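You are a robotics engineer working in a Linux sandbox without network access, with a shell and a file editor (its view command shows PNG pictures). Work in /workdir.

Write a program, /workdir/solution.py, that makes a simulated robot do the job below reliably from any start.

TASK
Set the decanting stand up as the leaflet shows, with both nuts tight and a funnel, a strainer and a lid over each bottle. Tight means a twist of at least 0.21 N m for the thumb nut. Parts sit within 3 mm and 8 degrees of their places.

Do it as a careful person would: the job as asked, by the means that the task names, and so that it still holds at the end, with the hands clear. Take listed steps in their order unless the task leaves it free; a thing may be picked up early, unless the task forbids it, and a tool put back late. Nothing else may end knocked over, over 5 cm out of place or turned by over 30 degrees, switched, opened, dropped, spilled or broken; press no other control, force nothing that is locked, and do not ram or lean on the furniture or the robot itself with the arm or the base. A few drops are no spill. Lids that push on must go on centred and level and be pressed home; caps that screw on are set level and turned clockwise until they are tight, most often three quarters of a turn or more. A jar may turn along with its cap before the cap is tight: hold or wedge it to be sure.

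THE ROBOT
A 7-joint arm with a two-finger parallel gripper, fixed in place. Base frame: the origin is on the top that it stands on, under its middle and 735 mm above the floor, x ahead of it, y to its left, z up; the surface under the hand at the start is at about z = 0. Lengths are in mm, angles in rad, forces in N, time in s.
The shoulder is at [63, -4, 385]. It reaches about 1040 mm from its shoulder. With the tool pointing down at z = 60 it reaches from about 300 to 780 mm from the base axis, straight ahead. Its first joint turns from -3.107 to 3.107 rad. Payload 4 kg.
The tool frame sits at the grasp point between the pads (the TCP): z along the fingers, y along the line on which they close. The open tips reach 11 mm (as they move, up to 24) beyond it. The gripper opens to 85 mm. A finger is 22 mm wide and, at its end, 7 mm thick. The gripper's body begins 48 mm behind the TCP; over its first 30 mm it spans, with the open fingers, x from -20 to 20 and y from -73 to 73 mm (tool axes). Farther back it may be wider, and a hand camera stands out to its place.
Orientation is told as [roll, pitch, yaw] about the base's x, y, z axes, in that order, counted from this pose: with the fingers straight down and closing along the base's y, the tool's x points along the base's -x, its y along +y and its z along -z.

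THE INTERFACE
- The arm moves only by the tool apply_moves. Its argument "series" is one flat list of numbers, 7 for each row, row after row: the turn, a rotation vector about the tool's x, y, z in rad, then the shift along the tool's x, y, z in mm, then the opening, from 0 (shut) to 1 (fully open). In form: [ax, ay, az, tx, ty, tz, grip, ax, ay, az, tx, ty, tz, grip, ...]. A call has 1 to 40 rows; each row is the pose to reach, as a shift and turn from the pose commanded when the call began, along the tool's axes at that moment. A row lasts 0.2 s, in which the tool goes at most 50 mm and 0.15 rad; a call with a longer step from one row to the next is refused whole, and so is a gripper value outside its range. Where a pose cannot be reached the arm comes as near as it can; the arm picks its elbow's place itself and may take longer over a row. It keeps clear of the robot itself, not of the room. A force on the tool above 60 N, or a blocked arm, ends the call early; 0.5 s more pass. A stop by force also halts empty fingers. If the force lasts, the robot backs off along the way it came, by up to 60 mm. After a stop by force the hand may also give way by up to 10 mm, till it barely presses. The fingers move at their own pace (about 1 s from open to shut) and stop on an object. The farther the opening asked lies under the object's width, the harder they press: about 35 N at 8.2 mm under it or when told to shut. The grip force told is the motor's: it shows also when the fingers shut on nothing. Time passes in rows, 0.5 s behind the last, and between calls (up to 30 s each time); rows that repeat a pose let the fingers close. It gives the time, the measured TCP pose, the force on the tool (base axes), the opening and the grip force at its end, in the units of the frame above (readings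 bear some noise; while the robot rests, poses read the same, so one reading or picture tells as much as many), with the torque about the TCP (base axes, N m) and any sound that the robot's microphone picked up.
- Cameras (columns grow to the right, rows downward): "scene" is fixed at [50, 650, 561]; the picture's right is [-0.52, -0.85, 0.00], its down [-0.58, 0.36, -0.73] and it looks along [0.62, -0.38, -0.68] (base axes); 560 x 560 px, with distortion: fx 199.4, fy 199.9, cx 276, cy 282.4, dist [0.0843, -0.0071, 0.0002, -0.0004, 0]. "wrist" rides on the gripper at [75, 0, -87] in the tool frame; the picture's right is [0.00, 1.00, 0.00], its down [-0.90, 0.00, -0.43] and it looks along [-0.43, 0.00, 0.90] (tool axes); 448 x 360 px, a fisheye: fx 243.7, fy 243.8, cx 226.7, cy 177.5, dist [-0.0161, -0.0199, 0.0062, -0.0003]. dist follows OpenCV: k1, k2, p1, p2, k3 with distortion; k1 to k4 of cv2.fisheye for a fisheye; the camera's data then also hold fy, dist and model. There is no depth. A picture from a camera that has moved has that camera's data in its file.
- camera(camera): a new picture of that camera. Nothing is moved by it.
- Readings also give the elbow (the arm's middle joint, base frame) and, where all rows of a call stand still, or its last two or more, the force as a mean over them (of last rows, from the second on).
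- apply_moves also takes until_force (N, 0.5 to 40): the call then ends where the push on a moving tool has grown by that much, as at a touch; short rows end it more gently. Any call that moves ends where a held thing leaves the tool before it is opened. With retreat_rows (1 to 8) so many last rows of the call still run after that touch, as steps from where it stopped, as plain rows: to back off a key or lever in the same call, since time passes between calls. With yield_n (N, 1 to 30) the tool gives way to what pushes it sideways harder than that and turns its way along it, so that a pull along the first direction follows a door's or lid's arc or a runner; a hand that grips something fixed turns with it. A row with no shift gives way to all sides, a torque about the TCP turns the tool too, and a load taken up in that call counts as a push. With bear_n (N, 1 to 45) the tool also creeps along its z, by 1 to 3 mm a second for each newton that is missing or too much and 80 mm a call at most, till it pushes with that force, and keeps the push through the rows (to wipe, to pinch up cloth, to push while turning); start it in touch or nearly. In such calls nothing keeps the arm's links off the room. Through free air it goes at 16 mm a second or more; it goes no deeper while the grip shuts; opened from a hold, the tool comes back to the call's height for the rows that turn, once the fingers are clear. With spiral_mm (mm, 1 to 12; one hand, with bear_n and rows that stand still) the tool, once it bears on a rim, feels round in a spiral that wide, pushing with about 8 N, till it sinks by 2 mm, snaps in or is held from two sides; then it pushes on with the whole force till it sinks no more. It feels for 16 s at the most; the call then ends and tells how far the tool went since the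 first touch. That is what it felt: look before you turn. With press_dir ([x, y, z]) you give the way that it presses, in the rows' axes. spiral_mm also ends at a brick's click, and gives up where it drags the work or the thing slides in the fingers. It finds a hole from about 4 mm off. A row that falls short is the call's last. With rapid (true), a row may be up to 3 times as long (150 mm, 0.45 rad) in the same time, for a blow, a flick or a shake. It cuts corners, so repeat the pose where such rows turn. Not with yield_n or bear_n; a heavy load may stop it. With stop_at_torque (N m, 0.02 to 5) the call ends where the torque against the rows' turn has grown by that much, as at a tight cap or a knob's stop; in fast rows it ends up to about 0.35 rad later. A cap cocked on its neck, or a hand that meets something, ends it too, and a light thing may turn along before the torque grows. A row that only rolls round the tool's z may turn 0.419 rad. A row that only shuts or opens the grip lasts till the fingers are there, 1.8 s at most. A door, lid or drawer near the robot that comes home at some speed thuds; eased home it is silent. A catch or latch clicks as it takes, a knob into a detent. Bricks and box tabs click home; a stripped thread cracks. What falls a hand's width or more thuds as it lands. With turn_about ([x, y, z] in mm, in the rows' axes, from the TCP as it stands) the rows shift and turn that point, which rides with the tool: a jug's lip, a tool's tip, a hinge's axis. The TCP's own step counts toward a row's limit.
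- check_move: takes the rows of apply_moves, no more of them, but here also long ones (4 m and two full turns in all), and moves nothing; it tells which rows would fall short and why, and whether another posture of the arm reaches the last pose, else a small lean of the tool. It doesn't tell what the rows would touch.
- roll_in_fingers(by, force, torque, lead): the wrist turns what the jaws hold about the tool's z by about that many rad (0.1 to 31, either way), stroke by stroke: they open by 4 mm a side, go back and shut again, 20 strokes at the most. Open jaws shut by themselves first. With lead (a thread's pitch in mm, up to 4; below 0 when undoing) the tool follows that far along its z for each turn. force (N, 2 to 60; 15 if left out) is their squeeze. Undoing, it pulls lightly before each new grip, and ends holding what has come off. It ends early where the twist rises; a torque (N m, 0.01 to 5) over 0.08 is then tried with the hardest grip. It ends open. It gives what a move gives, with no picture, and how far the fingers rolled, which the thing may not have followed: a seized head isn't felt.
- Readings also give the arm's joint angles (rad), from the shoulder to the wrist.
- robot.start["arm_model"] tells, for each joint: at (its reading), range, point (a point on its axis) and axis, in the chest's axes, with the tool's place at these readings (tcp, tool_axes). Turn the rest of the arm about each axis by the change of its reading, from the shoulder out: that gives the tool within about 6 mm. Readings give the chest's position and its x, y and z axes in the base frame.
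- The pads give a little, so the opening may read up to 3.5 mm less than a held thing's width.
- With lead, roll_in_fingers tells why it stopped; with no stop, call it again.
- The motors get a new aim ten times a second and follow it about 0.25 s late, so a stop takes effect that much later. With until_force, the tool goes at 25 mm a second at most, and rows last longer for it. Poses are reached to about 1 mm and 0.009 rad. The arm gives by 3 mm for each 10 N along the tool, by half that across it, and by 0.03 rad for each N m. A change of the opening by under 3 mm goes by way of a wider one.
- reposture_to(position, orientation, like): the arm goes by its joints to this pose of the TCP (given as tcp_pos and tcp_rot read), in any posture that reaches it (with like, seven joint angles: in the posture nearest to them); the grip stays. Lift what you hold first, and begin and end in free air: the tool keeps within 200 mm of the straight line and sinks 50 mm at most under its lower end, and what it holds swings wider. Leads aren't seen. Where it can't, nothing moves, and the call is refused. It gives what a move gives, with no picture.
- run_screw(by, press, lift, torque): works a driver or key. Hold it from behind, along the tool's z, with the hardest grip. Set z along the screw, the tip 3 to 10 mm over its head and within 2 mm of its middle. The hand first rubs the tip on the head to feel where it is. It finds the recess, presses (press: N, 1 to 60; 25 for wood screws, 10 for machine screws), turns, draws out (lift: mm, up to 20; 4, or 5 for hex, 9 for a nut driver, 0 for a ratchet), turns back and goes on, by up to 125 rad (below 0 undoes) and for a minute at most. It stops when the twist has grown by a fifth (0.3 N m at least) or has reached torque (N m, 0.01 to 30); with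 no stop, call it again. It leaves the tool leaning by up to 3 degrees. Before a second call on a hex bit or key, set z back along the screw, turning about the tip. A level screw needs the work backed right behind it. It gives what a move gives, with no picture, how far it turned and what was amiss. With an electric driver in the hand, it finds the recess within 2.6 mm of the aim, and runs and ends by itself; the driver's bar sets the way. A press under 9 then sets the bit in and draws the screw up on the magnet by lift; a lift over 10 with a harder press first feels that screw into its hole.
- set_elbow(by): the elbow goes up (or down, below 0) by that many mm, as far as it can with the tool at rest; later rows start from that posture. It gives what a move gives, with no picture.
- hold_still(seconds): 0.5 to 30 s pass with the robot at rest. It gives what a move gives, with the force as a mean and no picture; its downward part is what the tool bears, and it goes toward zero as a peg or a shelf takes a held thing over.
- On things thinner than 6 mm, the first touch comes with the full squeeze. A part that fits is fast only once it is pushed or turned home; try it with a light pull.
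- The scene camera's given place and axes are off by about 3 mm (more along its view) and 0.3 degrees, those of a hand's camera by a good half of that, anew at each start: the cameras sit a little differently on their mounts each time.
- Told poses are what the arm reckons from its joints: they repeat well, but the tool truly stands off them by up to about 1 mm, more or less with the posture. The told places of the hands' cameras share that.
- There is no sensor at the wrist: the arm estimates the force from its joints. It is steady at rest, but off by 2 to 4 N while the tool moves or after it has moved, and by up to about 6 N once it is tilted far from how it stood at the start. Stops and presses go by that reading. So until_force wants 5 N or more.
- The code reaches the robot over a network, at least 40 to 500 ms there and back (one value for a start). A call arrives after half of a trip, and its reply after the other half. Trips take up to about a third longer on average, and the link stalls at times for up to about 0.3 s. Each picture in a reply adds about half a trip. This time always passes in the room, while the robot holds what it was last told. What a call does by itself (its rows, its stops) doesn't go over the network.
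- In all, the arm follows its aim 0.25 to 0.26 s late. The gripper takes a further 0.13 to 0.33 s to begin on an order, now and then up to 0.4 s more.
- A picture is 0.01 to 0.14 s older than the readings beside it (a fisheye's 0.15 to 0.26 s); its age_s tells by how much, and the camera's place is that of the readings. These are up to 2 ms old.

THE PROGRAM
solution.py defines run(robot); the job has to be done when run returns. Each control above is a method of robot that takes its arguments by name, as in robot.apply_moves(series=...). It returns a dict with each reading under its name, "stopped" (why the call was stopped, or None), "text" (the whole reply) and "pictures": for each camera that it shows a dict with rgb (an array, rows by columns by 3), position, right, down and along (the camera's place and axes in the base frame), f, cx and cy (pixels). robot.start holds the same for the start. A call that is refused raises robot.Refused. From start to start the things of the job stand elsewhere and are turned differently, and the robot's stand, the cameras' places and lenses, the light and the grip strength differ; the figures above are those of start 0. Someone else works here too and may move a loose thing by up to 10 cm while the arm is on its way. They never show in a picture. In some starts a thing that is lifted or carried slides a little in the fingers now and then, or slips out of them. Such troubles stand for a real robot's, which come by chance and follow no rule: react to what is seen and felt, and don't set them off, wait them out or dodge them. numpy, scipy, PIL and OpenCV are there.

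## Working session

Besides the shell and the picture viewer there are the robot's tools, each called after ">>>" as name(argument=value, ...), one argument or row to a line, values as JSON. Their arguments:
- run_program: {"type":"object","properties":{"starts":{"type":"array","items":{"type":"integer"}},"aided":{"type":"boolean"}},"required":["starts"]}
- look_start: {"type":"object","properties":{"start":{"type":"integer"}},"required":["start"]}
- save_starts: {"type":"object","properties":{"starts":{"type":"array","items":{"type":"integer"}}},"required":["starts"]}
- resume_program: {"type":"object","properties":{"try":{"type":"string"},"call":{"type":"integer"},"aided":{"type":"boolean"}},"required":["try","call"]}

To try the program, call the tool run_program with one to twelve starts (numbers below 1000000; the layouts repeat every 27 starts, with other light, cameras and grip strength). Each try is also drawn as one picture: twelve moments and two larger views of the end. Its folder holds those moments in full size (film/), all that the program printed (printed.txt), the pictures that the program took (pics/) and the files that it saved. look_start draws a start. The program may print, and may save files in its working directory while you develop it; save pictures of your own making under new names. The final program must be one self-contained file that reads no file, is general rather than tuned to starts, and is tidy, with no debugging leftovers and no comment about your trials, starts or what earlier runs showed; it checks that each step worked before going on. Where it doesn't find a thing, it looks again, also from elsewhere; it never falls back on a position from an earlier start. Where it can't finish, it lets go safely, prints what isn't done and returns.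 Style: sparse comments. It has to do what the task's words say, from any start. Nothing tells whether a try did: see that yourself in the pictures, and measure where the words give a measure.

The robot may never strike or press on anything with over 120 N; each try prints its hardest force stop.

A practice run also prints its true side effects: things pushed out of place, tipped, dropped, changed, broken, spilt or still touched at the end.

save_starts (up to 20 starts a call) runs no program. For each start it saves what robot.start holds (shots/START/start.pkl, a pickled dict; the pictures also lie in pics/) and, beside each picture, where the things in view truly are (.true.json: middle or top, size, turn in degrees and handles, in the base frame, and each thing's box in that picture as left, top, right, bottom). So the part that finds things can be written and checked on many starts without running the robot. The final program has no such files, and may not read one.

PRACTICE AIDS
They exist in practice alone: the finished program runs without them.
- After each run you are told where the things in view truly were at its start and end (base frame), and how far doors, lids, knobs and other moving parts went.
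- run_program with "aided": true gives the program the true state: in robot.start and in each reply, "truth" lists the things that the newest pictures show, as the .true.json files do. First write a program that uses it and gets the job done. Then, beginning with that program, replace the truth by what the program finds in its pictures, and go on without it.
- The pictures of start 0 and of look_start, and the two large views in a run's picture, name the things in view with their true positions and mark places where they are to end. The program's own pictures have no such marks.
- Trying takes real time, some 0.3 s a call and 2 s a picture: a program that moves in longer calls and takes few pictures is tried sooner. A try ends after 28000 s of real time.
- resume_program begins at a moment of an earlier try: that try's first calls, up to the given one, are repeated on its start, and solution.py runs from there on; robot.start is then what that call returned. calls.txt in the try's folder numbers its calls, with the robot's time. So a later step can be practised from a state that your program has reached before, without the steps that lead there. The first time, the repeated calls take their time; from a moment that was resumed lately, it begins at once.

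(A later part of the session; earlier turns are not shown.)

```bash
cd /workdir && cat src/i_job.py
```

```text
# ---------------------------------------------------------------- the job

class Job:
    def __init__(self, robot):
        self.arm, self.scene = Arm(robot), Scene()
        self.grip = self.held_at = None
        self.failed_grips, self.tight, self.searches = [], [], itertools.cycle((0, 80, 40, 120))

    # Looking

    def look_from(self, T):
        self.arm.travel(T, Heights(self.scene), exact=False)
        return self.arm.look()

    def inspect(self, place, **options):
        """Two close views of a place."""
        pairs = vantages(place, Heights(self.scene), self.arm.opening, **options)
        if not pairs:
            raise Setback('there is no clear place to look from')
        return [self.look_from(T) for T in sorted(pairs[0], key=self.arm.off)]

    def scan(self, shift=0, height=350):
        """Views of the whole bench from above."""
        rows = (-280, -80) if not shift else (-380, -190, 0)
        spots = [(x + shift, y, 0) for k, x in enumerate(range(430, -400, -160)) for y in rows[::(-1) ** k]]
        spots = [spot for spot in moved(self.scene.bench, spots) if norm((spot - SHOULDER)[:2]) > 170]
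        return [self.look_from(overhead(spot, height)) for spot in spots]

    def survey(self):
        arm, scene = self.arm, self.scene
        arm.go(pose(Z * (370 - arm.tool[2, 3])) @ arm.tool)
        facing, views = to_polar(arm.tool, 0)[0], []
        for offset in (.8, 0, -.8, -1.4, -.4, .4, 1.2):
            axes = turn(Z * min(facing + offset, 1.65)) @ OUTWARD
            views.append(self.look_from(pose(SHOULDER + axes @ [400, 0, 5], axes @ turn(.55 * Y))))
            if len(views) > 2 and scene.find_leaflet(views):
                break
        else:
            raise Setback('the leaflet was not found')
        views += self.scan()
        scene.survey(views)
        self.confirm(views)
        if scene.missing():
            views += self.scan(shift=80, height=300)
            scene.survey(views)
            self.confirm(views)
        self.find(BASE)
        views = [self.inspect(scene.stand()[0].centre - 40 * Z, rolls=[roll], apart=0)[0] for roll in (-2.3, -.8, .8, 2.3)]
        scene.calibrate(views)

    def confirm(self, views, **where):
        """Looks closely at doubtful new finds, and takes the next best for those that prove wrong."""
        scene = self.scene
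        for _ in range(8):
            doubtful = [thing for thing in scene.loose(BASE, *STEPS)
                        if thing not in scene.confirmed and support(thing, views, scene.things)[0] < .5]
            if not doubtful:
                scene.confirmed = list(scene.things)
                return
            if not scene.measure(doubtful[0], self.inspect(doubtful[0].centre)):
                scene.lost.pop()
                scene.find(views, least=.35, effort=6, **where)

    def retrace(self):
        """Looks for lost parts around where they were last."""
        scene = self.scene
        while scene.lost:
            thing, place = scene.lost.pop()
            if thing.shape in scene.missing():
                views = self.inspect(place, distances=(300, 360), apart=90)
                scene.review(views, place)
                scene.find(views, [thing.shape], around=place, reach=280, least=.5, perched=True)
                scene.find(views, [thing.shape], around=place, reach=280, effort=4)
                self.confirm(views, around=place, reach=280)
                if thing.held and norm((place - scene.stand()[0].centre)[:2]) < 200:
                    self.check_stand(thing.shape)

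    def check_stand(self, shape):
        """A part that fell on the stand may have dropped into its home, or knocked a bottle out."""
        scene = self.scene
        for home in self.homes(shape) if [shape] == self.remaining()[:1] else []:
            if shape in scene.missing():
                guess = Thing(shape, self.seat(shape, home), home=home)
                scene.things += [guess] * self.seated(guess)
        for bottle in scene.all(BOTTLE) if BAR in self.remaining() else []:
            if bottle.home is not None and not self.seated(bottle):
                bottle.home = None

    def find(self, shape):
        """Searches the bench for missing parts of that shape, and makes sure that there is a loose one."""
        scene = self.scene
        self.retrace()
        for _ in range(2):
            if shape in scene.missing():
                views = self.scan(next(self.searches), height=300)
                scene.find(views, least=.5)
                scene.find(views, [shape], least=.5, perched=True)
                scene.find(views, [shape], least=.4, effort=6)
                self.confirm(views)
        if not scene.loose(shape):
            scene.fall_back(shape)
        if not scene.loose(shape):
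            scene.ruled_out.clear()
            raise Setback(f'no loose {shape.name} was found')

    def locate(self, shape):
        """A loose part of that shape, freshly measured, and the views of it."""
        for _ in range(4):
            self.find(shape)
            part = min(self.scene.loose(shape), key=lambda thing: norm(thing.centre - self.arm.tool[:3, 3]))
            place = part.centre
            views = self.inspect(place)
            present = self.scene.measure(part, views)
            self.scene.review(views, place)
            if present and part in self.scene.things:
                return part, views
        raise Setback(f'the {shape.name} could not be made out')

    # Taking and setting down

    def homes(self, shape):
        """The free places of that shape, in the base's frame."""
        offset = 0 if shape in (NEST, BAR) else POST_X if shape in (SLEEVE, NUT) else BOTTLE_X
        taken = [thing.home[0, 3] for thing in self.scene.all(shape) if thing.home is not None]
        return [pose([x, 0, SEAT[shape]]) for x in sorted({-offset, offset}) if x not in taken]

    def bearer(self, shape, home):
        return min((thing for thing in self.scene.stand() if thing.shape is BEARER[shape]),
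                   key=lambda thing: 0 if thing.home is None else abs(thing.home[0, 3] - home[0, 3]))

    def seat(self, shape, home):
        """The pose of a home, halfway between where the base and the part that bears it have it."""
        base, bearer = self.scene.stand()[0], self.bearer(shape, home)
        T = base.T if bearer is base else bearer.T @ inverse(bearer.home)
        return pose([*((T + base.T) @ home)[:2, 3] / 2, home[2, 3]], turn(Z * yaw_of(base.T)))

    def choose(self, part, goals, **demands):
        """The best plan that the arm can carry out, shunning grips like those that have failed."""
        heights, shunned = Heights(self.scene, [part]), list(self.failed_grips)
        options = plans(part, goals, heights, **demands)
        for _ in range(min(len(options), 12)):
            options.sort(key=lambda plan: plan.cost + sum(6 / (1 + apart(part.T @ plan.T, T) / 10) for T in shunned))
            plan = options.pop(0)
            target = part.T @ plan.T
            if self.arm.can_reach([target @ pose(-APPROACH * Z), target], heights):
                return plan
            shunned.append(target)

    def take(self, part, views, plan):
        arm, scene = self.arm, self.scene
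        self.grip, above = plan.grip, part.T @ plan.T @ pose(-APPROACH * Z)
        self.failed_grips.append(part.T @ plan.T)
        arm.travel(above, Heights(scene))
        arm.open_to(self.grip.wide)
        view = arm.look()
        spread = play(1.5, .1, .001, .01) if part.tilt < .03 else play(1.5, .5, .03, .01)
        if scene.trial(part, [view], spread, (4, 2))[0] < part.sure - .12:
            raise Setback(f'the {part.shape.name} is not where it was')
        fit([([part], spread)], [view, view] + views, scene.things, (3, 2))
        target = part.T @ plan.T
        arm.go(target @ pose(-28 * Z))
        if arm.go(target, 4, until_force=8):
            arm.go(target, 1.5, until_force=8)
        if arm.off(target) > 2.5:
            arm.go(above)
            raise Setback(f'the fingers did not get round the {part.shape.name}')
        arm.open_to(0)
        if abs(arm.opening - self.grip.width + .7) > 3:
            arm.open_to(self.grip.wide)
            arm.go(above)
            scene.lose(part)
            raise Setback(f'the {part.shape.name} was not gripped as planned')
        self.held_at = squared(inverse(arm.tool) @ part.T, inverse(plan.T))
        part.T, part.held, arm.load = self.held_at, True, part
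        arm.go(pose(25 * Z) @ arm.tool, 8)
        self.failed_grips.pop()

    def weigh_up(self, view):
        """Measures how the load sits in the fingers: much as it was gripped, unless it has plainly slid."""
        load = self.arm.load
        others = [thing for thing in self.scene.things if thing is not load]

        def trial(lean, spread, reaches):
            thing = Thing(load.shape, pose(axes=turn(Y * lean)) @ self.held_at, held=True)
            fit([([thing], spread)], [view], others, reaches)
            return support(thing, [view], others)[0], thing.T

        share, load.T = trial(0, (1.2, 1, .4, .005, .01 if load.shape.round else .05, .015), (4, 2, 2))
        slid, T = max((trial(lean, (4, 1, 4, .02, .15, .03), (9, 5, 3, 2)) for lean in (0, -.2, .2)), key=lambda t: t[0])
        turned = norm(T[:3, 2] - load.axis) > (.04 if load.shape.radius > 30 else .1)
        if slid > max(share + (-.02 if turned else .12), .35):
            load.T = self.held_at = T

    def ways_down(self, goal, base=None):
        """Tool poses that have the load at the goal, and their costs; at a price, it may be let go a little too high."""
        load, goals = self.arm.load, [(pose(Z * short) @ goal, price) for short, price in ((0, 0), (2, 1), (6, 5))]
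        poses, costs = placing_costs(load.shape, self.grip._replace(T=inverse(load.T)), goals, Heights(self.scene), base, 2)
        return poses[:len(poses) // 3], costs.reshape(3, -1).min(0)

    def carry(self, goal, clearance, base=None):
        """Brings the load that far above the goal."""
        arm, heights = self.arm, Heights(self.scene)
        poses, costs = self.ways_down(goal, base)
        for k in np.argsort(costs)[:24:2 if arm.load.shape.round else 1]:
            above = pose(Z * clearance) @ poses[k]
            if np.isfinite(costs[k]) and arm.can_reach([above, poses[k]], heights):
                return arm.travel(above, heights)
        raise Setback(f'the {arm.load.shape.name} cannot be set down as it is held')

    def aim(self, goal):
        """The tool pose nearest to the present one that has the load at the goal."""
        load = self.arm.load
        turned = pose(np.zeros(3), turn(np.outer(np.arange(0, TAU, .002 if load.shape.round else np.pi), Z)))
        poses = goal @ turned @ inverse(load.T)
        return poses[np.sum(poses[:, :3, :3] * self.arm.tool[:3, :3], (1, 2)).argmax()]

    def release(self, goal, home=None):
        arm, load = self.arm, self.arm.load
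        arm.load, load.T, load.held, load.home = None, goal, False, home
        arm.open_to(release_width(self.grip))
        arm.go(arm.tool @ pose(-APPROACH * Z), 14)
        arm.open_to(85)

    def set_aside(self, stages):
        """Sets the load down at the best goal of the first list that has a fit one."""
        arm = self.arm
        self.weigh_up(arm.look())
        for goals in stages:
            costs = [cost + self.ways_down(T)[1].min() for T, cost in goals]
            goal, _ = goals[np.argmin(costs)]
            if np.isfinite(min(costs)):
                break
        self.carry(goal, 30)
        self.weigh_up(arm.look())
        target = self.aim(goal)
        arm.go(pose(8 * Z) @ target, 10)
        arm.go(pose(-2 * Z) @ target, 1, until_force=5)
        self.release(goal)

    def shift(self, part, views):
        """Moves a loose part to a free place. Returns whether it could be gripped for that."""
        for goals in spare_places(part, part.tilt, self.scene):
            plan = self.choose(part, goals)
            if plan:
                self.take(part, views, plan)
                self.set_aside([goals])
                return True
        return False

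    def push(self, part):
        """Pushes a part out of a tight place. Returns whether there was a way to."""
        arm, heights = self.arm, Heights(self.scene)
        for start, stroke in itertools.islice(pushes(part, self.scene), 12):
            above = start @ pose(-APPROACH * Z)
            if all(apart(start, T) > 4 for T in self.failed_grips) and arm.can_reach([above, start, pose(stroke) @ start], heights):
                self.failed_grips.append(start)
                arm.travel(above, heights)
                arm.open_to(0)
                arm.go(start @ pose(-28 * Z))
                if not arm.go(start, 3, until_force=8):
                    arm.go(pose(stroke) @ start, 3, until_force=16)
                self.scene.lose(part, part.centre + arm.tool[:3, 3] - start[:3, 3])
                self.scene.ruled_out.clear()
                arm.go(arm.tool @ pose(-APPROACH * Z), 14)
                arm.open_to(85)
                return True
        return False

    def make_room(self, part):
        for thing in obstacles(part, self.scene):
            views = self.inspect(thing.centre)
            if not self.scene.measure(thing, views) or self.shift(thing, views):
                return
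        if not self.push(part):
            self.scene.lose(part)
            raise Setback(f'there is no way to grip the {part.shape.name}')

    # Fitting

    def follow_stand(self, views, doubted=None):
        """Measures the stand in the views, and looks for it where they do not show it. Returns whether they did."""
        scene = self.scene
        if scene.track_stand(views, doubted=doubted) > .4:
            return True
        if not scene.find_stand(views):
            self.arm.go(pose(Z * (300 - self.arm.tool[2, 3])) @ self.arm.tool)
            if not scene.find_stand([self.look_from(overhead(scene.stand()[0].centre * [1, 1, 0] + shift, 380))
                                     for shift in moved(pose(axes=scene.bench[:3, :3]), np.outer((-80, 80), X))]):
                raise Setback('the stand was not found')
        return False

    def align(self, home):
        """Brings the load over its home by sight. Returns the tool pose that seats it."""
        arm, scene, shape = self.arm, self.scene, self.arm.load.shape
        hover, above_posts = ENTRY[shape] + HOVER - SEAT[shape], POST_TOP + HOVER - SEAT[shape]
        for tolerance in (5, 5, 5, 10, 15, 20):
            view = arm.look()
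            self.weigh_up(view)
            if not self.follow_stand([view]):
                self.carry(self.seat(shape, home), max(hover, above_posts), scene.stand()[0])
                continue
            bearer = self.bearer(shape, home)
            if bearer.home is not None:
                fit([([bearer], play(.7, .03, 3e-4, .005))], [view], scene.things, (2, 2))
            target = self.aim(self.seat(shape, home))
            if arm.off(pose(Z * hover) @ target) < tolerance:
                return target
            arm.go(pose(Z * max(arm.tool[2, 3] - target[2, 3], hover)) @ target, 14, until_force=15)
            arm.go(pose(Z * hover) @ target, 20)
        raise Setback(f'the {shape.name} could not be lined up')

    def lower(self, target, depth):
        """Goes down toward the seat till it bears, slowly near the entry and the seat. Returns the gap that is left."""
        arm = self.arm
        levels = np.arange(depth + 6, -9, -1.5)
        levels = levels[(abs(levels - depth) < 6) | (levels < 13) | (np.arange(len(levels)) % 3 == 0)]
        levels = levels[levels < arm.tool[2, 3] - target[2, 3] - .5]
        if len(levels):
            arm.follow(pose(np.outer(levels, Z)) @ target, until_force=7)
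        return arm.tool[2, 3] - target[2, 3]

    def feel_in(self, target, depth, slack):
        """Lowers the load into its seat; where it lands on a rim, it is lifted and tried a little to the side."""
        arm, gap, landings = self.arm, depth + 3, []
        ahead = unit(target[:3, 0] * [1, 1, 0])
        tries = [pose(x * ahead + y * np.cross(Z, ahead)) @ target for x, y in HOPS]
        if not arm.load.shape.round:
            tries[1:1] = [target @ arm.load.T @ pose(axes=turn(Z * twist)) @ inverse(arm.load.T) for twist in TWISTS]
        for shifted in tries:
            if landings:
                arm.go(pose(3 * Z) @ arm.commanded)
            arm.go(pose(Z * (gap + 3)) @ shifted, 8, until_force=15)
            before, gap = np.inf, self.lower(shifted, depth)
            while slack < gap < before - 2:
                before, gap = gap, self.lower(shifted, depth)
            if gap <= slack:
                return True
            landings.append(gap)
            if gap > depth + 2.5:
                break
        if min(landings) > depth + 1:
            self.held_at = pose((depth - min(landings)) * target[2, :3]) @ self.held_at
        return False

    def insert(self):
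        arm, shape = self.arm, self.arm.load.shape
        base, depth = self.scene.stand()[0], ENTRY[shape] - SEAT[shape]
        home = min(self.homes(shape), key=lambda T: self.ways_down(self.seat(shape, T), base)[1].min())
        self.carry(self.seat(shape, home), max(ENTRY[shape], POST_TOP) + HOVER - SEAT[shape], base)
        for slack in (3, 4.5, 6, 6):
            target = self.align(home)
            if self.feel_in(target, depth, min(slack, depth * (.35 + slack / 20))):
                return self.release(self.seat(shape, home), home)
            arm.go(pose(Z * (depth + HOVER)) @ target, 14)
        raise Setback(f'the {shape.name} does not go in')

    def seated(self, part):
        """Looks whether a fitted part is in its place; in doubt, also from another side."""
        for rolls in ((0, -.8, .8), (-1.6, 1.6, -2.3, 2.3)):
            part.T = self.seat(part.shape, part.home)
            views = self.inspect(part.centre, rolls=rolls)
            self.follow_stand(views, part)
            part.T = self.seat(part.shape, part.home)
            if self.scene.at_home(part, views):
                return True
        return False

    def install(self, shape):
        """Fits one part. Where no grip serves both to take and to fit it, it is first set down nearby."""
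        for _ in range(5):
            part, views = self.locate(shape)
            seats = [(self.seat(shape, home), 0) for home in self.homes(shape)]
            plan = self.choose(part, seats, base=self.scene.stand()[0], limit=8)
            if plan:
                self.take(part, views, plan)
                self.insert()
                if self.seated(part):
                    return
                part.home = None
                raise Setback(f'the {shape.name} is not seated')
            if not self.shift(part, views):
                self.make_room(part)
        raise Setback(f'no grip was found to fit the {shape.name}')

    def twist(self, **stroke):
        arm = self.arm
        stopped = arm.read(arm.robot.roll_in_fingers(**stroke))
        arm.asked = arm.opening
        if stopped and 'twist' not in stopped:
            raise Setback(f'the nut could not be turned ({stopped})')
        return arm.reply['fingers rolled']

    def tighten(self, nut):
        """Runs the nut down till the twist rises at once, and ends with a short stroke at the hardest grip."""
        arm, scene = self.arm, self.scene
        poses = pose(nut.T[:3, 3]) @ spins(NUT) @ hold(9 * Z, 0, 30, 6)
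        target = poses[Heights(scene, [nut]).cost(poses, [40]).argmin()]
        arm.travel(target @ pose(-APPROACH * Z), Heights(scene))
        arm.open_to(44)
        view = arm.look()
        if not self.follow_stand([view]):
            raise Setback('the stand has been moved')
        fit([([nut], play(1, .1, .002))], [view], scene.things, (3, 2))
        target[:2, 3] = nut.centre[:2]
        arm.go(target @ pose(-20 * Z))
        if arm.go(target, 4, until_force=8) and arm.go(target, 1.5, until_force=8) and arm.off(target) > 3:
            raise Setback('the fingers did not get round the nut')
        rolled, travel = 0, nut.T[2, 3] - TIGHT_NUT
        while rolled < travel / PITCH * TAU + 20:
            stroke = self.twist(by=12, force=15, torque=.3, lead=PITCH)
            if stroke < 1:
                break
            rolled += stroke
            sunk = target[:3, 3] - Z * min(rolled / TAU * PITCH, travel)
            arm.go(pose(sunk, tipped(-arm.tool[:3, 2]).T @ arm.tool[:3, :3]))
        self.twist(by=.35, force=60, torque=.5)
        arm.go(arm.tool @ pose(-APPROACH * Z), 14)
        arm.open_to(85)
        nut.home[2, 3] = nut.T[2, 3] = TIGHT_NUT
        if not self.seated(nut):
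            raise Setback('the nut is not down on the bar')
        self.tight.append(nut)

    def recover(self):
        """Empties the hand and lifts it clear."""
        arm, scene = self.arm, self.scene
        if arm.load and arm.opening > 6:
            try:
                self.set_aside(spare_places(arm.load, Thing(arm.load.shape, arm.tool @ arm.load.T).tilt, scene))
            except (Setback, arm.robot.Refused):
                pass
        if arm.load:
            scene.lose(arm.load, arm.tool[:3, 3])
            arm.load = None
        if arm.opening > 6:
            arm.open_to(max(arm.asked, arm.opening + 4))
        arm.go(arm.tool @ pose(-30 * Z), 14)
        arm.open_to(85)

    def attempt(self, step, *arguments):
        for _ in range(8):
            try:
                return step(*arguments)
            except (Setback, self.arm.robot.Refused) as setback:
                reason = str(setback)
                print('Setback:', reason)
                self.recover()
        raise Setback(reason)

    def remaining(self):
        steps = list(STEPS)
        for thing in self.scene.stand()[1:]:
            steps.remove(thing.shape)
        return steps

    def advance(self):
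        """Does the next step."""
        self.retrace()
        slack = [nut for nut in self.scene.all(NUT) if nut.home is not None and nut not in self.tight]
        if slack:
            self.tighten(slack[0])
        elif self.remaining():
            self.install(self.remaining()[0])

    def final_check(self):
        """Looks at the uppermost parts once more; a lid that is out of place is to be fitted again."""
        for lid in self.scene.all(LID):
            if not self.seated(lid):
                lid.home = None


def run(robot):
    job = Job(robot)
    try:
        job.attempt(job.survey)
        for _ in range(2 * len(STEPS)):
            if job.remaining():
                job.attempt(job.advance)
                if not job.remaining():
                    job.attempt(job.final_check)
    except Setback as setback:
        print(f'Stopped, as {setback}.')
    job.arm.go(pose(Z * 40) @ job.arm.tool)
    left = [f'fit a {shape.name}' for shape in job.remaining()] + ['tighten a nut'] * (2 - len(job.tight))
    print(f'Not done: {", ".join(left)}.' if left else 'The stand is set up.')
```

```bash
cd /workdir && cat src/f_room.py src/h_plan.py
```

```text
# ---------------------------------------------------------------- room for the arm

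SHOULDER = np.array([60, 0, 385.])
UPPER_ARM, FOREARM, HAND = 421, 314.5, 309.5
REACH = 726
OUTWARD = np.diag([1., -1, -1])


def bearing_of(point):
    return np.arctan2(point[..., 1] - SHOULDER[1], point[..., 0] - SHOULDER[0])


def posture(T):
    """Elbow, wrist, the wrist's bend and its roll for tool poses, with the elbow up."""
    wrist, along = moved(T, -HAND * Z), T[..., :3, 2]
    way, distance = unit(wrist - SHOULDER), norm(wrist - SHOULDER)[..., None]
    out = (UPPER_ARM ** 2 - FOREARM ** 2 + distance ** 2) / (2 * distance)
    elbow = SHOULDER + way * out + unit(Z - way * way[..., 2:]) * np.sqrt(np.maximum(UPPER_ARM ** 2 - out ** 2, 0))
    forearm, side = unit(wrist - elbow), unit(np.cross(Z, way))
    hinge = np.cross(forearm, along)
    hinge = hinge * np.sign(np.sum(hinge * side, -1, keepdims=True) + 1e-9) + .1 * side
    roll = np.arctan2(np.sum(hinge * T[..., :3, 0], -1), -np.sum(hinge * T[..., :3, 1], -1))
    return elbow, wrist, np.arccos(np.clip(np.sum(forearm * along, -1), -1, 1)), roll


def strain(T):
    """How awkward tool poses are for the arm; infinite where they are out of reach."""
    _, wrist, bend, roll = posture(T)
    distance, tilt = norm(wrist - SHOULDER), np.arccos(np.clip(-T[..., 2, 2], -1, 1))
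    cost = (roll / 3) ** 2 + np.maximum(distance - 700, 0) / 30 + .6 * tilt + 3 * np.maximum(tilt - .8, 0)
    cost = cost + 4 * np.maximum(.3 - bend, 0) + 2 * np.maximum(abs(roll) - 2.3, 0) + 10 * np.maximum(abs(roll) - 2.75, 0)
    cost = cost + np.maximum(270 - distance, 0) / 30 + 2 * (norm(wrist[..., :2] - MAST) < wrist[..., 2] / 3)
    cost = cost + 6 * np.maximum(bearing_of(wrist) - 1.75, 0)
    fits = (distance < REACH) & (norm((wrist - SHOULDER)[..., :2]) > 195) & (distance > 245)
    return np.where(fits & (bend < 1.92) & (abs(roll) < 3) & (tilt < 1.7), cost, np.inf)


@functools.lru_cache(None)
def hand_points(opening, coarse):
    """Points on the hand and wrist, and the height that each must keep."""
    boxes = hand_boxes(opening)
    parts = [(box_skin(*box, 4 * coarse), 1) for box in boxes[[0, 1, 4, 5]]]
    parts += [(box_skin(*box, 7 * coarse), 4) for box in boxes[[2, 3, 6, 7, 8, 9, 10]]]
    ring = heading(span(0, TAU, .2 * coarse))
    parts += [(ring * (40 if z > -140 else 50) + z * Z, 8) for z in span(-100, -360, 9 * coarse)]
    points = np.vstack([np.c_[points, np.full(len(points), keep)] for points, keep in parts])
    points = np.unique(points.round(2), axis=0).astype(np.float32)
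    return points[:, :3], points[:, 3]


class Heights:
    """The height of all that stands on the table, widened by 3, 7 and 14 mm, and by an arm's radius."""
    CORNER, CELL, CELLS = np.array([-600, -900]), 2, (900, 950)

    def __init__(self, scene, without=()):
        top = np.zeros(self.CELLS, np.float32)
        for thing in scene.things:
            if not thing.held and thing not in without:
                points = moved(thing.T, thing.shape.skin)
                np.maximum.at(top, self.index(points), points[:, 2])
        if scene.bench is not None:
            for x, y, height in (((-210, 210), (150, 200), 265), ((-2000, 2000), (215, 2000), 2000),
                                 ((640, 2000), (-2000, 2000), 2000)):
                corners = moved(scene.bench, grid(x, y, [0])[[0, 1, 3, 2]])
                cv2.fillConvexPoly(top, ((corners[:, :2] - self.CORNER) / self.CELL)[:, ::-1].astype(np.int32), height)
        self.levels = [cv2.dilate(top, cv2.getStructuringElement(cv2.MORPH_ELLIPSE, (n, n))) for n in (3, 7, 15)]
        self.wide = cv2.dilate(np.where(top < 300, top, 0), np.ones((55, 55)))

    def index(self, points):
        return tuple(np.clip((points[..., k] - self.CORNER[k]) / self.CELL, 0, self.CELLS[k] - 1).astype(np.int32)
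                     for k in (0, 1))

    def gaps(self, poses, points, keep=0):
        """For each widening and pose, how high the points stay above everything."""
        points = moved(poses.astype(np.float32), points.astype(np.float32))
        at, height = self.index(points), points[..., 2] - keep
        return np.array([(height - level[at]).min(-1) for level in self.levels])

    def hand_gaps(self, poses, opening):
        elbow, wrist, _, _ = posture(poses)
        arm = wrist + np.linspace(0, 1, 6)[:, None, None] * (elbow - wrist)
        return np.minimum(self.gaps(poses, *hand_points(round(opening), 1)),
                          (arm[..., 2] - self.wide[self.index(arm)]).min(0) - 60)

    def cost(self, poses, openings, extra=0, within=0):
        """How awkward and cramped tool poses are; infinite where they are impossible or not near the best."""
        least, cost = strain(poses) + extra, np.full(len(poses), np.inf)
        order = np.argsort(least)[:np.isfinite(least).sum()]
        order = order[self.gaps(poses[order], *hand_points(round(min(openings)), 7))[0] >= 0]
        for k in range(0, len(order), 8):
            some = order[k:k + 8]
            if least[some[0]] > cost.min() + within:
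                break
            cost[some] = least[some] + sum(cramp(self.hand_gaps(poses[some], opening)) for opening in openings)
        return cost


def cramp(gaps):
    return np.where(gaps[0] < 0, np.inf, 1. * (gaps[1] < 0) + .3 * (gaps[2] < 0))


def to_polar(T, roll):
    """Bearing and radius of the wrist, height of the tool, its lean and its roll (the one nearest to roll)."""
    wrist = moved(T, -HAND * Z) - SHOULDER
    bearing = bearing_of(wrist + SHOULDER)
    axes = turn(-Z * bearing) @ T[:3, :3] @ OUTWARD
    lean = tipped(axes[:, 2])
    return np.array([bearing, norm(wrist[:2]), T[2, 3], *turn_of(lean)[:2], roll + wrap(turn_of(lean.T @ axes)[2] - roll)])


def from_polar(rows):
    bearing, radius, height, _, _, roll = rows.T
    axes = turn(np.outer(bearing, Z)) @ turn(np.c_[rows[:, 3:5], 0 * roll]) @ turn(np.outer(roll, Z)) @ OUTWARD
    rise = height - HAND * axes[:, 2, 2] - SHOULDER[2]
    radius = np.minimum(radius, np.sqrt(np.maximum((REACH + 3) ** 2 - rise ** 2, 1)))
    return pose(SHOULDER + heading(bearing) * radius[:, None] + np.outer(rise, Z) + HAND * axes[:, :, 2], axes)


def sweep(start, end, step, swing, bulge=0):
    """Poses from one set of polar values to another, in steps of about that length and angle at most."""
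    def between(count):
        shares = np.linspace(0, 1, count + 1)[:, None]
        return from_polar(start + shares * (end - start) + 4 * bulge * shares * (1 - shares) * np.eye(6)[1])

    poses = between(40)
    lengths = norm(np.diff(poses[:, :3, 3], axis=0))
    angles = norm(turn_of(np.swapaxes(poses[:-1, :3, :3], 1, 2) @ poses[1:, :3, :3]))
    return between(int(40 * max(lengths.max() / step, angles.max() / swing)) + 1)[1:]


# ---------------------------------------------------------------- grips and places

Grip = collections.namedtuple('Grip', 'T width wide cost')
Plan = collections.namedtuple('Plan', 'cost grip T')

# For round parts: bands (lower end, upper end, width, cost) with holds (height on the axis, depth behind the tips).
BANDS = {
    BOTTLE: [((0, 60, 28, 0), [(50, 14), (52, 8), (38, 11), (26, 11), (38, 6), (15, 6), (30, 3.5)]),
             ((67, 80, 18, 3), [(77, 6), (77, 3.5)])],
    SLEEVE: [((0, 102, 18, 0), [(88, 14), (80, 7), (55, 7), (80, 3), (60, 3), (30, 4)])],
    NUT: [((4, 14, 30, 0), [(9, 6.5), (9, 4.5), (10, 3), (9, 11), (6.5, 3), (8, 3.5)])],
    FUNNEL: [((40, 62, 42, 0), [(53, 8), (54, 4), (51, 14), (45, 5)]), ((0, 28, 10, 3), [(16, 10), (14, 4)])],
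    STRAINER: [((0, 29, 37, 0), [(25, 3.4), (22, 5), (17, 6), (15, 13), (9, 5)])],
    LID: [((10, 22, 14, 0), [(17, 5), (18, 3), (17, 1.5)]), ((7, 10, 40, 1.5), [(8.5, 4), (8.5, 9)])],
}
SEAT = {NEST: 10, BOTTLE: 14, SLEEVE: 14, BAR: 116, NUT: 131, FUNNEL: 84, STRAINER: 126, LID: 149}
ENTRY = {NEST: 14, BOTTLE: 26, SLEEVE: POST_TOP, BAR: POST_TOP, NUT: POST_TOP, FUNNEL: 124, STRAINER: 146, LID: 155}
BEARER = {NEST: BASE, BOTTLE: NEST, SLEEVE: BASE, BAR: BASE, NUT: BASE, FUNNEL: BAR, STRAINER: FUNNEL, LID: STRAINER}
# The tilt at which a part lies halfway to upright, and others from which it sinks to that when it is let go.
HALFWAY = {BOTTLE: (90,), SLEEVE: (90,), STRAINER: (90, 110), NUT: (90, 100), FUNNEL: (61, 90, 110), LID: (0, 35, 50),
           NEST: (90,)}
TIGHT_NUT, PITCH, APPROACH, HOVER = 124, 1.25, 55, 28
HOPS = ((0, 0), (1.3, 0), (-1.3, 0), (.7, 1.1), (-.7, -1.1), (-.7, 1.1), (.7, -1.1), (2.5, 0), (-2.5, 0))
TWISTS = (.009, -.009)


def hold(anchor, lean, width, depth, yaw=0):
    axes = turn(Z * yaw) @ turn(Y * lean) @ OUTWARD
    return pose(anchor - axes[:, 2] * (tip_reach(width) - depth), axes)


def clear_of_own(shape, T, width):
    x, y, z = moved(inverse(T), shape.skin).T
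    fingers = (abs(y) > width / 2 + .8) & (abs(x) < 12) & (z < tip_reach(width) + 1)
    return not (fingers | (abs(x) < 24) & (z < -42) | (z < -72)).any()


@functools.lru_cache(None)
def grips(shape):
    """The ways to hold a shape, best first: the tool's pose in the shape's frame."""
    found = []
    if shape.round:
        leans = np.radians(np.arange(-180, 180, 11.25))
        for (low, high, width, cost), holds in BANDS[shape]:
            for (rank, (height, depth)), lean, side in itertools.product(enumerate(holds), leans, (0, -7, 7)):
                T = hold(height * Z, lean, width, depth) @ pose(side * X)
                x, _, z = moved(inverse(T), np.outer(span(low, high, .5), Z)).T
                inset = np.minimum(11 - abs(x), tip_reach(width) - z)
                touch = np.sum(inset > 0) / 2
                if touch > min(5, high - low - 1) and inset.max() > 2.5 and clear_of_own(shape, T, width):
                    merit = cost + .15 * rank + abs(side) / 7 + abs(lean) * (3 if shape is NUT else 1.2)
                    merit += max(8 - touch, 0) / 3 + max(5 - inset.max(), 0) / 2
                    found += [Grip(T, width, width + 18, merit), Grip(T, width, width + 8, merit + .6)]
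    else:
        width, height = 2 * shape.high[1], shape.high[2] / 2
        shifts = [x for x in (0, -20, 20, -45, 45, -80, 80) if abs(x) < shape.high[0]]
        leans = np.radians(np.arange(-180, 180, 10) if shape is NEST else np.arange(-50, 51, 10))
        for lean, x, depth in itertools.product(leans, shifts, (7, 5, 2.5, 0)):
            T = hold(np.array([x, 0, height]), lean, width, depth)
            if abs(lean) < .9 or clear_of_own(shape, T, width):
                found.append(Grip(T, width, width + 14, 1 + 2 * abs(lean) + abs(x) / 30 + (7 - depth) / 6))
        for lean, x, yaw in itertools.product(leans[abs(leans) < 1.3], shifts[:5], (0, np.pi)) if shape is NEST else ():
            T = pose(height * Z, turn(np.pi / 2 * X)) @ hold(np.array([x, 0, 18]), lean, 2 * height, 7, yaw)
            if clear_of_own(shape, T, 2 * height):
                found.append(Grip(T, 2 * height, 2 * height + 18, 5 + abs(lean) + abs(x) / 45))
        bore, depths = (15, (7.5, 6)) if shape is NEST else (14, (10, 6))
        for lean, depth in itertools.product((0, -.15, .15, -.3, .3, -.42, .42), depths):
            cos, sin = np.cos(lean), abs(np.sin(lean))
            if depth * cos + 11 * sin < 10.8:
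                half_finger = (11 / cos + 11 * cos + depth * sin) / 2 - sin
                web = 2 * (BOTTLE_X - np.sqrt(bore ** 2 - half_finger ** 2))
                merit = 4 * abs(lean) + (depths[0] - depth) / 4
                found.append(Grip(hold(shape.high[2] * Z, lean, web, depth, np.pi / 2), web, 54, merit))
    return sorted(found, key=lambda grip: grip.cost)


@functools.lru_cache(None)
def spins(shape):
    """The turns about its own axis that leave the shape the same."""
    return pose(np.zeros(3), turn(np.outer(np.arange(0, TAU, TAU / 36 if shape.round else np.pi), Z)))


def placing_costs(shape, grip, goals, heights, base=None, within=0):
    """The tool poses that set a held shape at the goals, (pose, cost), and their costs. The camera should overlook the base."""
    turned = spins(shape) @ grip.T
    poses = np.concatenate([T @ turned for T, _ in goals])
    extra = np.repeat([cost for _, cost in goals], len(turned)) + strain(pose(Z * 90) @ poses) / 3
    if base:
        extra += norm((moved(poses, 60 * X) - base.centre)[:, :2]) / 200 + 30 * np.maximum(poses[:, 2, 2] + .55, 0)
    return poses, heights.cost(poses, (grip.width, release_width(grip)), extra, within)


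def release_width(grip):
    return min(grip.wide, grip.width + 9)


def plans(part, goals, heights, base=None, limit=np.inf, enough=24):
    """Ways to take the part and set it at one of the goals, which are (pose, cost)."""
    found, turned = [], spins(part.shape)
    for grip in grips(part.shape):
        if grip.cost > limit or len(found) > enough and grip.cost > min(plan.cost for plan in found) - .5:
            break
        taking = heights.cost(part.T @ turned @ grip.T, (grip.wide, grip.width), within=.3)
        if grip.cost + taking.min() < min([limit] + [plan.cost + 3 for plan in found]):
            costs = grip.cost + taking + placing_costs(part.shape, grip, goals, heights, base)[1].min()
            found += [Plan(costs[k], grip, turned[k] @ grip.T) for k in np.argsort(costs)[:8:2] if costs[k] < limit]
    return found


def obstacles(part, scene):
    """The loose parts that leave no room to grip one, the likeliest first."""
    near = sorted((thing for thing in scene.loose(*STEPS) if thing is not part and norm(thing.centre - part.centre) < 190),
                  key=lambda thing: norm(thing.centre - part.centre))
    for count in range(1, len(near) + 1):
        heights, turned = Heights(scene, [part, *near[:count]]), part.T @ spins(part.shape)
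        if any(np.isfinite(heights.cost(turned @ grip.T, (grip.wide, grip.width)).min()) for grip in grips(part.shape)):
            return near[:count][::-1]
    return []


def pushes(part, scene):
    """Ways to push a part into the open with the shut fingers, best first: the tool's first pose and its stroke."""
    heights, with_part = Heights(scene, [part]), Heights(scene)
    skin, found = moved(part.T, part.shape.skin[::2]), []
    rolls = part.shape.round and .3 < part.tilt < 2.8
    leans = turn(np.vstack([0 * Z] + [lean * heading(np.arange(8) * TAU / 8) for lean in (.25, .5, .8)]))

    def crowding(shift, level):
        return np.mean(skin[:, 2] + 2 < heights.levels[level][heights.index(skin + shift)])

    for angle, length in itertools.product(np.arange(32) * TAU / 32, (35, 70)):
        way = heading(angle)
        goal = part.centre + length * way
        hindrance = max(crowding(s * way, 0) for s in span(0, length, 4)) - crowding(0, 0)
        if hindrance < .1 and scene.on_bench(goal + 20 * way):
            near = heights.levels[2][heights.index(goal + 50 * heading(span(0, TAU, .2)))]
            merit = 100 * hindrance + 15 * crowding(length * way, 2) + near.mean() / 10
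            merit += abs(norm((goal - SHOULDER)[:2]) - 480) / 100 + rolls * 2 * abs(np.cross(way, part.axis)[2])
            found.append((merit, angle, length))
    for _, angle, length in sorted(found):
        way, starts = heading(angle), []
        along, across, _ = ((skin - part.centre) @ turn(Z * angle)).T
        for height, roll in itertools.product(span(skin[:, 2].min() + 4, skin[:, 2].max() - 5, 6)[:4], range(4)):
            back = along[(abs(across) < 12) & (skin[:, 2] > height)].min(initial=0) - (12 if roll % 2 else 16)
            axes = leans @ turn(Z * (angle + roll * TAU / 4)) @ OUTWARD
            starts.append(pose((part.centre + back * way) * [1, 1, 0] + height * Z - tip_reach(0) * axes[:, :, 2], axes))
        starts = np.concatenate(starts)
        costs = with_part.cost(starts, [0], starts[:, 2, 3] / 8, within=4)
        for s in span(0, length + 5, 12)[1:]:
            clear = np.isfinite(costs)
            costs[clear] += heights.cost(pose(s * way) @ starts[clear], [0], within=np.inf) / 4
        if np.isfinite(costs.min()):
            yield starts[costs.argmin()], (length + 5) * way


def squared(measured, planned):
    """A part's pose in the tool's frame once the closing fingers have centred it."""
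    T = planned.copy()
    T[[0, 2], 3] += (moved(measured, inverse(planned)[:3, 3]))[[0, 2]]
    return T


def free_spots(shape, scene, heights):
    """Three roomy spots on the table, within easy reach."""
    spots = grid(np.arange(100, 700, 20.), np.arange(-500, 600, 20.), [0])
    spots = spots[scene.on_bench(spots) & (abs(norm((spots - SHOULDER)[:, :2]) - 450) < 110)]
    room = np.full(len(spots), 0.)
    for radius in range(10, 140, 10):
        around = spots[:, None] + radius * heading(span(0, TAU, 10 / radius))
        free = (heights.levels[1][heights.index(around)] <= (0 if radius < shape.radius + 15 else radius / 2)).all(1)
        room += 10 * (free & (room == radius - 10) & scene.on_bench(around).all(1))
    merit = room - abs(norm((spots - SHOULDER)[:, :2]) - 480) / 6 - norm(spots - scene.stand()[0].centre) / 20
    for _ in range(3):
        spot = spots[merit.argmax()]
        merit[norm(spots - spot) < 120] = -np.inf
        yield spot


def resting(shape, spot, tilt, swing):
    """The pose of a shape on the table, tilted toward a direction that is counted from outward."""
    axes = turn(Z * (bearing_of(spot) + swing)) @ turn(Y * tilt)
    return pose(spot - Z * ((shape.skin - shape.centre) @ axes[2]).min() - axes @ shape.centre, axes)


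def spare_places(part, tilt, scene):
    """Lists of goals on free parts of the table, best first: upright, halfway to that, and at the part's own tilt."""
    shape, heights = part.shape, Heights(scene, [part])
    spots = list(free_spots(shape, scene, heights))
    ways = list(itertools.product(spots, np.arange(1, 5) * TAU / 4))
    upright = [(resting(shape, spot, 0, swing), 2 * abs(np.cos(swing))) for spot, swing in ways[::4 if shape.round else 1]]
    yield upright
    if shape in HALFWAY:
        goals, tilts = [], np.radians(HALFWAY[shape])
        for spot, swing in ways:
            sequels = plans(Thing(shape, resting(shape, spot, tilts[0], swing)), upright, heights, enough=0)
            goals += [(resting(shape, spot, angle, swing), min(plan.cost for plan in sequels) + angle)
                      for angle in tilts if sequels and angle < tilt + .5]
        yield from [goals] * bool(goals)
        yield [(resting(shape, spot, tilt, swing), abs(np.cos(swing))) for spot, swing in ways]


def overhead(spot, height):
    """The tool pose from which the camera looks down on a spot, leaning out to far ones."""
    bearing, distance = min(bearing_of(spot), 1.85), norm((spot - SHOULDER)[:2])
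    axes = turn(Z * bearing) @ OUTWARD @ turn(Y * (np.clip((distance - 560) / 650, 0, .6) + .1))
    way, ray = heading(bearing), axes @ [-.2, 0, 1]
    place = SHOULDER * [1, 1, 0] + way * distance + ray * height / ray[2] - axes @ [75, 0, -87]
    return pose(place + way * max(310 - (place - SHOULDER) @ way, 0), axes)


def vantages(target, heights, opening, distances=(210, 250, 300, 360), rolls=(0, -.8, .8, -1.6, 1.6, -2.3, 2.3), apart=60):
    """Pairs of tool poses from which the camera overlooks the target, best first."""
    options = grid(distances, (0, .25, .5, .75), rolls, (0, -.35, .35))
    distance, lean, roll, bank = options.T
    bearing = turn(Z * bearing_of(target))
    axes = bearing @ turn(np.outer(bank, X) - np.outer(lean, Y)) @ turn(np.outer(roll, Z)) @ OUTWARD
    eyes = target - distance[:, None] * (axes @ unit(np.array([-.17, 0, 1])))
    pairs = pose(eyes - axes @ [75, 0, -87], axes)[:, None] @ pose(np.outer(np.unique([-apart, apart]), Y))
    costs = strain(pairs).mean(1) + distance / 100
    order = np.argsort(costs)[:min(80, np.isfinite(costs).sum())]
    for k in order:
        eyes = moved(pairs[k], np.array([75., 0, -87]))
        line = target + np.linspace(.2, 1, 25)[:, None, None] * (eyes - target)
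        hidden = (line[..., 2] < heights.levels[1][heights.index(line)]).any(0)
        costs[k] += 100 * (heights.hand_gaps(pairs[k], opening)[2].min() < 20) + 1.5 * hidden.sum()
    return [pairs[k] for k in order[np.argsort(costs[order])] if costs[k] < 100]
```

```bash
cd /workdir && cat dev/hook.py | head -150; cat dev/stress.py; grep -n "cannot be set down" runs/029*/log.txt | cut -c1-150 | head -40
```

```text
import pickle as _pk, time as _tm, sys as _sys, traceback as _tb, os as _os
np.set_printoptions(precision=1, suppress=True, linewidth=200)
_LOG = open('log.txt', 'a', buffering=1); _T0 = _tm.time(); _S = dict(job=None, n=0, calls=0)
_os.makedirs('v', exist_ok=True)
_print = print
def log(*a):
    j = _S['job']
    _print(f"[{_tm.time()-_T0:4.0f} c{_S['calls']} t{j.arm.reply['t'] if j and 't' in j.arm.reply else 0:.0f}]", *a, file=_LOG)
def print(*a):
    log('PRINT', *a); _print(*[str(x)[:150] for x in a])
def _name(sh): return next(k for k, v in globals().items() if v is sh and k.isupper())
def _state(j): return dict(things=[(_name(t.shape), t.T.copy(), t.held, t.home) for t in j.scene.things], bench=j.scene.bench, mount=j.arm.mount.T, told=_S['told'], tool=j.arm.tool)
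def _d(x):
    if isinstance(x, Thing): return f"{x.shape.name}@{x.centre}" + (f"T{np.degrees(x.tilt):.0f}" if x.tilt > .02 and not x.held else '')
    if isinstance(x, Shape): return x.name
    if isinstance(x, Plan): return f'plan{x.cost:.1f}'
    if isinstance(x, np.ndarray) and x.shape == (4, 4): return f"{x[:3,3]}t{np.degrees(np.arccos(min(abs(x[2,2]),1))):.0f}"
    if isinstance(x, View): return f'v{x.n}'
    if isinstance(x, (list, tuple)): return '' if x and isinstance(x[0], list) else '[' + ' '.join(_d(y) for y in x[:3]) + ('..]' if len(x) > 3 else ']')
    if isinstance(x, float): return f'{x:.2f}'
    return '' if isinstance(x, Heights) or 'generator' in str(x) else str(x)
def _trace(cls, name, after=None):
    f = getattr(cls, name)
    def g(s, *a, **k):
        args = ' '.join(_d(x) for x in a)
        try: r = f(s, *a, **k)
        except Setback as e: log(name, args, 'SETBACK', e); raise
        if name == 'retrace': return r
        log(name, args, '->', _d(r), after(s, *a) if after else ''); return r
    setattr(cls, name, g)
class _Rob:
    def __init__(s, r): s.r, s.start, s.Refused = r, r.start, r.Refused
    def __getattr__(s, k):
        f = getattr(s.r, k)
        def g(**kw):
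            _S['calls'] += 1; r = f(**kw)
            if k == 'camera': _S['pic'] = r
            elif k == 'check_move':
                if 'fall short' in r['text']: log('check_move', r['text'][:260].replace('\n', ' '))
            elif k == 'roll_in_fingers': log(k, r.get('fingers rolled'), r['tcp_pos'], r['opening'], r['stopped'], r.get('sound', ''))
            elif r.get('stopped') and 'as much as was asked' not in r['stopped'] or k != 'apply_moves': log(k, str(r.get('stopped'))[:70], r['tcp_pos'], 'F', r['contact_force'])
            return r
        return g
_look = Arm.look
def _look2(s):
    v = _look(s); v.n = _S['n']; _S['n'] += 1; r = _S['pic']
    _pk.dump(dict(pic=r['pictures']['wrist'], opening=s.opening, truth=r.get('truth'), call=_S['calls'], **_state(_S['job'])), open(f'v/{v.n}.pkl', 'wb')); return v
Arm.look = _look2
_init = Job.__init__
def _init2(s, robot): _init(s, _Rob(robot)); _S['job'] = s; _S['told'] = s.arm.mount.T
Job.__init__ = _init2
_sup = support
def support(*a):
    r = _sup(*a); _S['sup'] = r; return r
_trace(Job, 'survey', lambda s: ' '.join(_d(t) for t in s.scene.things[1:]) + f" mount {s.arm.mount.T[:3,3]} {1000*turn_of(s.arm.mount.T[:3,:3]@_S['told'][:3,:3].T)}")
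_trace(Scene, 'survey', lambda s, v: ' '.join(_d(t) for t in s.things[1:]))
_trace(Scene, 'measure', lambda s, p, v: _d(p) + f' {support(p, v, s.things)[0]:.2f}')
_trace(Scene, 'lose'); _trace(Scene, 'track_stand', lambda s, *a: f'{s.stand()[0].T[:3,3]} {np.degrees(yaw_of(s.stand()[0].T)):.1f}')
_trace(Job, 'take', lambda s, *a: f"tool {_d(s.arm.tool)} o{s.arm.opening} lean{np.degrees(np.arccos(-s.grip.T[2,2])) if s.grip else 0:.0f} q{s.arm.joints}")
_trace(Job, 'weigh_up', lambda s, v: f'{_d(s.arm.load.T)} {support(s.arm.load, [v], s.scene.things)[0]:.2f} ' + ('SLID' if s.held_at is s.arm.load.T else f'{(s.arm.load.T-s.held_at)[:3,3]}'))
_trial = Scene.trial
def _trial2(s, t, *a):
    r = _trial(s, t, *a); _S.setdefault('tr', []).append(f'{r[0]:.2f}{r[2].centre - t.centre}'); return r
Scene.trial = _trial2
_lower = Job.lower
def _lower2(s, t, d):
    g = _lower(s, t, d); _S.setdefault('gaps', []).append(f"{g:.1f}{'' if s.arm.reply['stopped'] else '!'}"); return g
Job.lower = _lower2
_trace(Job, 'feel_in', lambda s, t, d, k: s.arm.load.shape.name + ' ' + ' '.join(_S.pop('gaps')) + f" err {(s.arm.tool-t)[:3,3] @ t[:3,:3]}")
_trace(Scene, 'at_home', lambda s, p, v: _d(p) + ' ' + ' '.join(_S['tr'][-2:])); _trace(Scene, 'find_stand')
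for _n in ('set_aside', 'tighten', 'recover', 'install', 'make_room', 'retrace', 'push'): _trace(Job, _n)
_trav = Arm.travel
def _trav2(s, target, h, **k):
    try: _trav(s, target, h, **k)
    finally:
        if s.off(target) > 5: log('travel short', _d(target), _d(s.tool), round(s.off(target)), s.joints)
Arm.travel = _trav2
_run = run
def run(robot):
    try: _run(robot)
    except Exception: log(_tb.format_exc()); raise
    finally:
        import resource; log('END cpu', round(_tm.process_time()), 'MB', resource.getrusage(0).ru_maxrss // 1000)

_rng = np.random.default_rng(int(_tm.time() * 1e6) % 2 ** 31)
_follow, _take, _carry = Arm.follow, Job.take, Job.carry
def _take2(s, part, views, plan):
    _take(s, part, views, plan)
    key = (len(s.remaining()),)
    _S['drop'] = key not in _S.setdefault('dropped', []) and _rng.random() < {NEST: 1, NUT: .7, STRAINER: .8, LID: .7, BAR: .5, FUNNEL: .4}.get(part.shape, .2)
    _S['dropped'].append(key); _S['w'] = plan.grip.width
def _follow2(s, poses, **k):
    if not (s.load and _S.get('drop') and len(poses) > 7 and not k): return _follow(s, poses, **k)
    _S['drop'] = False; n = min(int(_rng.integers(1, len(poses))), 28)
    part = np.concatenate([s.line(poses[0], 45, .14), poses[1:n + 4]]); rows = np.reshape(s.rows(part), (-1, 7)); rows[-4:, 6] = (_S['w'] + 14) / 85
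    log('DROP', s.load.shape.name, n, len(poses), part[-3][:3, 3])
    s.read(s.robot.apply_moves(series=rows.ravel().tolist())); s.open_to(0)
    raise Setback('slipped (forced)')
def _tighten2(s, nut): s.tight.append(nut)
Arm.follow, Job.take, Job.tighten = _follow2, _take2, _tighten2
runs/029_start108/log.txt:41:[1787 c153 t663] install nest SETBACK the nest cannot be set down as it is held
runs/029_start108/log.txt:42:[1787 c153 t663] PRINT Setback: the nest cannot be set down as it is held
runs/029_start109/log.txt:12:[ 459 c61 t134] install nest SETBACK the nest cannot be set down as it is held
runs/029_start109/log.txt:13:[ 459 c61 t134] PRINT Setback: the nest cannot be set down as it is held
runs/029_start111/log.txt:93:[ 831 c275 t467] install nut SETBACK the nut cannot be set down as it is held
runs/029_start111/log.txt:94:[ 831 c275 t467] PRINT Setback: the nut cannot be set down as it is held
runs/029_start111/log.txt:115:[ 877 c309 t504] install nut SETBACK the nut cannot be set down as it is held
runs/029_start111/log.txt:116:[ 877 c309 t504] PRINT Setback: the nut cannot be set down as it is held
runs/029_start111/log.txt:239:[1551 c616 t994] install lid SETBACK the lid cannot be set down as it is held
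runs/029_start111/log.txt:240:[1551 c616 t994] PRINT Setback: the lid cannot be set down as it is held
runs/029_start119/log.txt:118:[1207 c404 t755] set_aside  SETBACK the nut cannot be set down as it is held
runs/029_start119/log.txt:119:[1207 c404 t755] install nut SETBACK the nut cannot be set down as it is held
runs/029_start119/log.txt:120:[1207 c404 t755] PRINT Setback: the nut cannot be set down as it is held
runs/029_start119/log.txt:124:[1271 c407 t755] set_aside  SETBACK the nut cannot be set down as it is held
runs/029_start120/log.txt:87:[1033 c275 t587] set_aside  SETBACK the nut cannot be set down as it is held
runs/029_start120/log.txt:88:[1033 c275 t587] install nut SETBACK the nut cannot be set down as it is held
runs/029_start120/log.txt:89:[1033 c275 t587] PRINT Setback: the nut cannot be set down as it is held
runs/029_start120/log.txt:93:[1092 c278 t587] set_aside  SETBACK the nut cannot be set down as it is held
runs/029_start120/log.txt:101:[1214 c300 t670] set_aside  SETBACK the nut cannot be set down as it is held
runs/029_start120/log.txt:102:[1214 c300 t670] install nut SETBACK the nut cannot be set down as it is held
runs/029_start120/log.txt:103:[1214 c300 t670] PRINT Setback: the nut cannot be set down as it is held
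runs/029_start120/log.txt:107:[1290 c303 t670] set_aside  SETBACK the nut cannot be set down as it is held
runs/029_start120/log.txt:115:[1390 c325 t746] set_aside  SETBACK the nut cannot be set down as it is held
runs/029_start120/log.txt:116:[1390 c325 t746] install nut SETBACK the nut cannot be set down as it is held
runs/029_start120/log.txt:117:[1390 c325 t746] PRINT Setback: the nut cannot be set down as it is held
runs/029_start120/log.txt:121:[1449 c328 t746] set_aside  SETBACK the nut cannot be set down as it is held
runs/029_start122/log.txt:38:[ 493 c126 t242] install bottle SETBACK the bottle cannot be set down as it is held
runs/029_start122/log.txt:39:[ 493 c126 t242] PRINT Setback: the bottle cannot be set down as it is held
runs/029_start122/log.txt:94:[ 843 c267 t472] set_aside  SETBACK the sleeve cannot be set down as it is held
runs/029_start122/log.txt:95:[ 843 c267 t472] install sleeve SETBACK the sleeve cannot be set down as it is held
runs/029_start122/log.txt:96:[ 843 c267 t472] PRINT Setback: the sleeve cannot be set down as it is held
runs/029_start122/log.txt:100:[ 881 c270 t472] set_aside  SETBACK the sleeve cannot be set down as it is held
runs/029_start125/log.txt:170:[1398 c518 t840] set_aside  SETBACK the strainer cannot be set down as it is held
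runs/029_start125/log.txt:171:[1398 c518 t840] install strainer SETBACK the strainer cannot be set down as it is held
runs/029_start125/log.txt:172:[1398 c518 t840] PRINT Setback: the strainer cannot be set down as it is held
runs/029_start125/log.txt:178:[1407 c523 t840] set_aside  SETBACK the strainer cannot be set down as it is held
runs/029_start127/log.txt:110:[ 939 c304 t532] install nut SETBACK the nut cannot be set down as it is held
runs/029_start127/log.txt:111:[ 939 c304 t532] PRINT Setback: the nut cannot be set down as it is held
```

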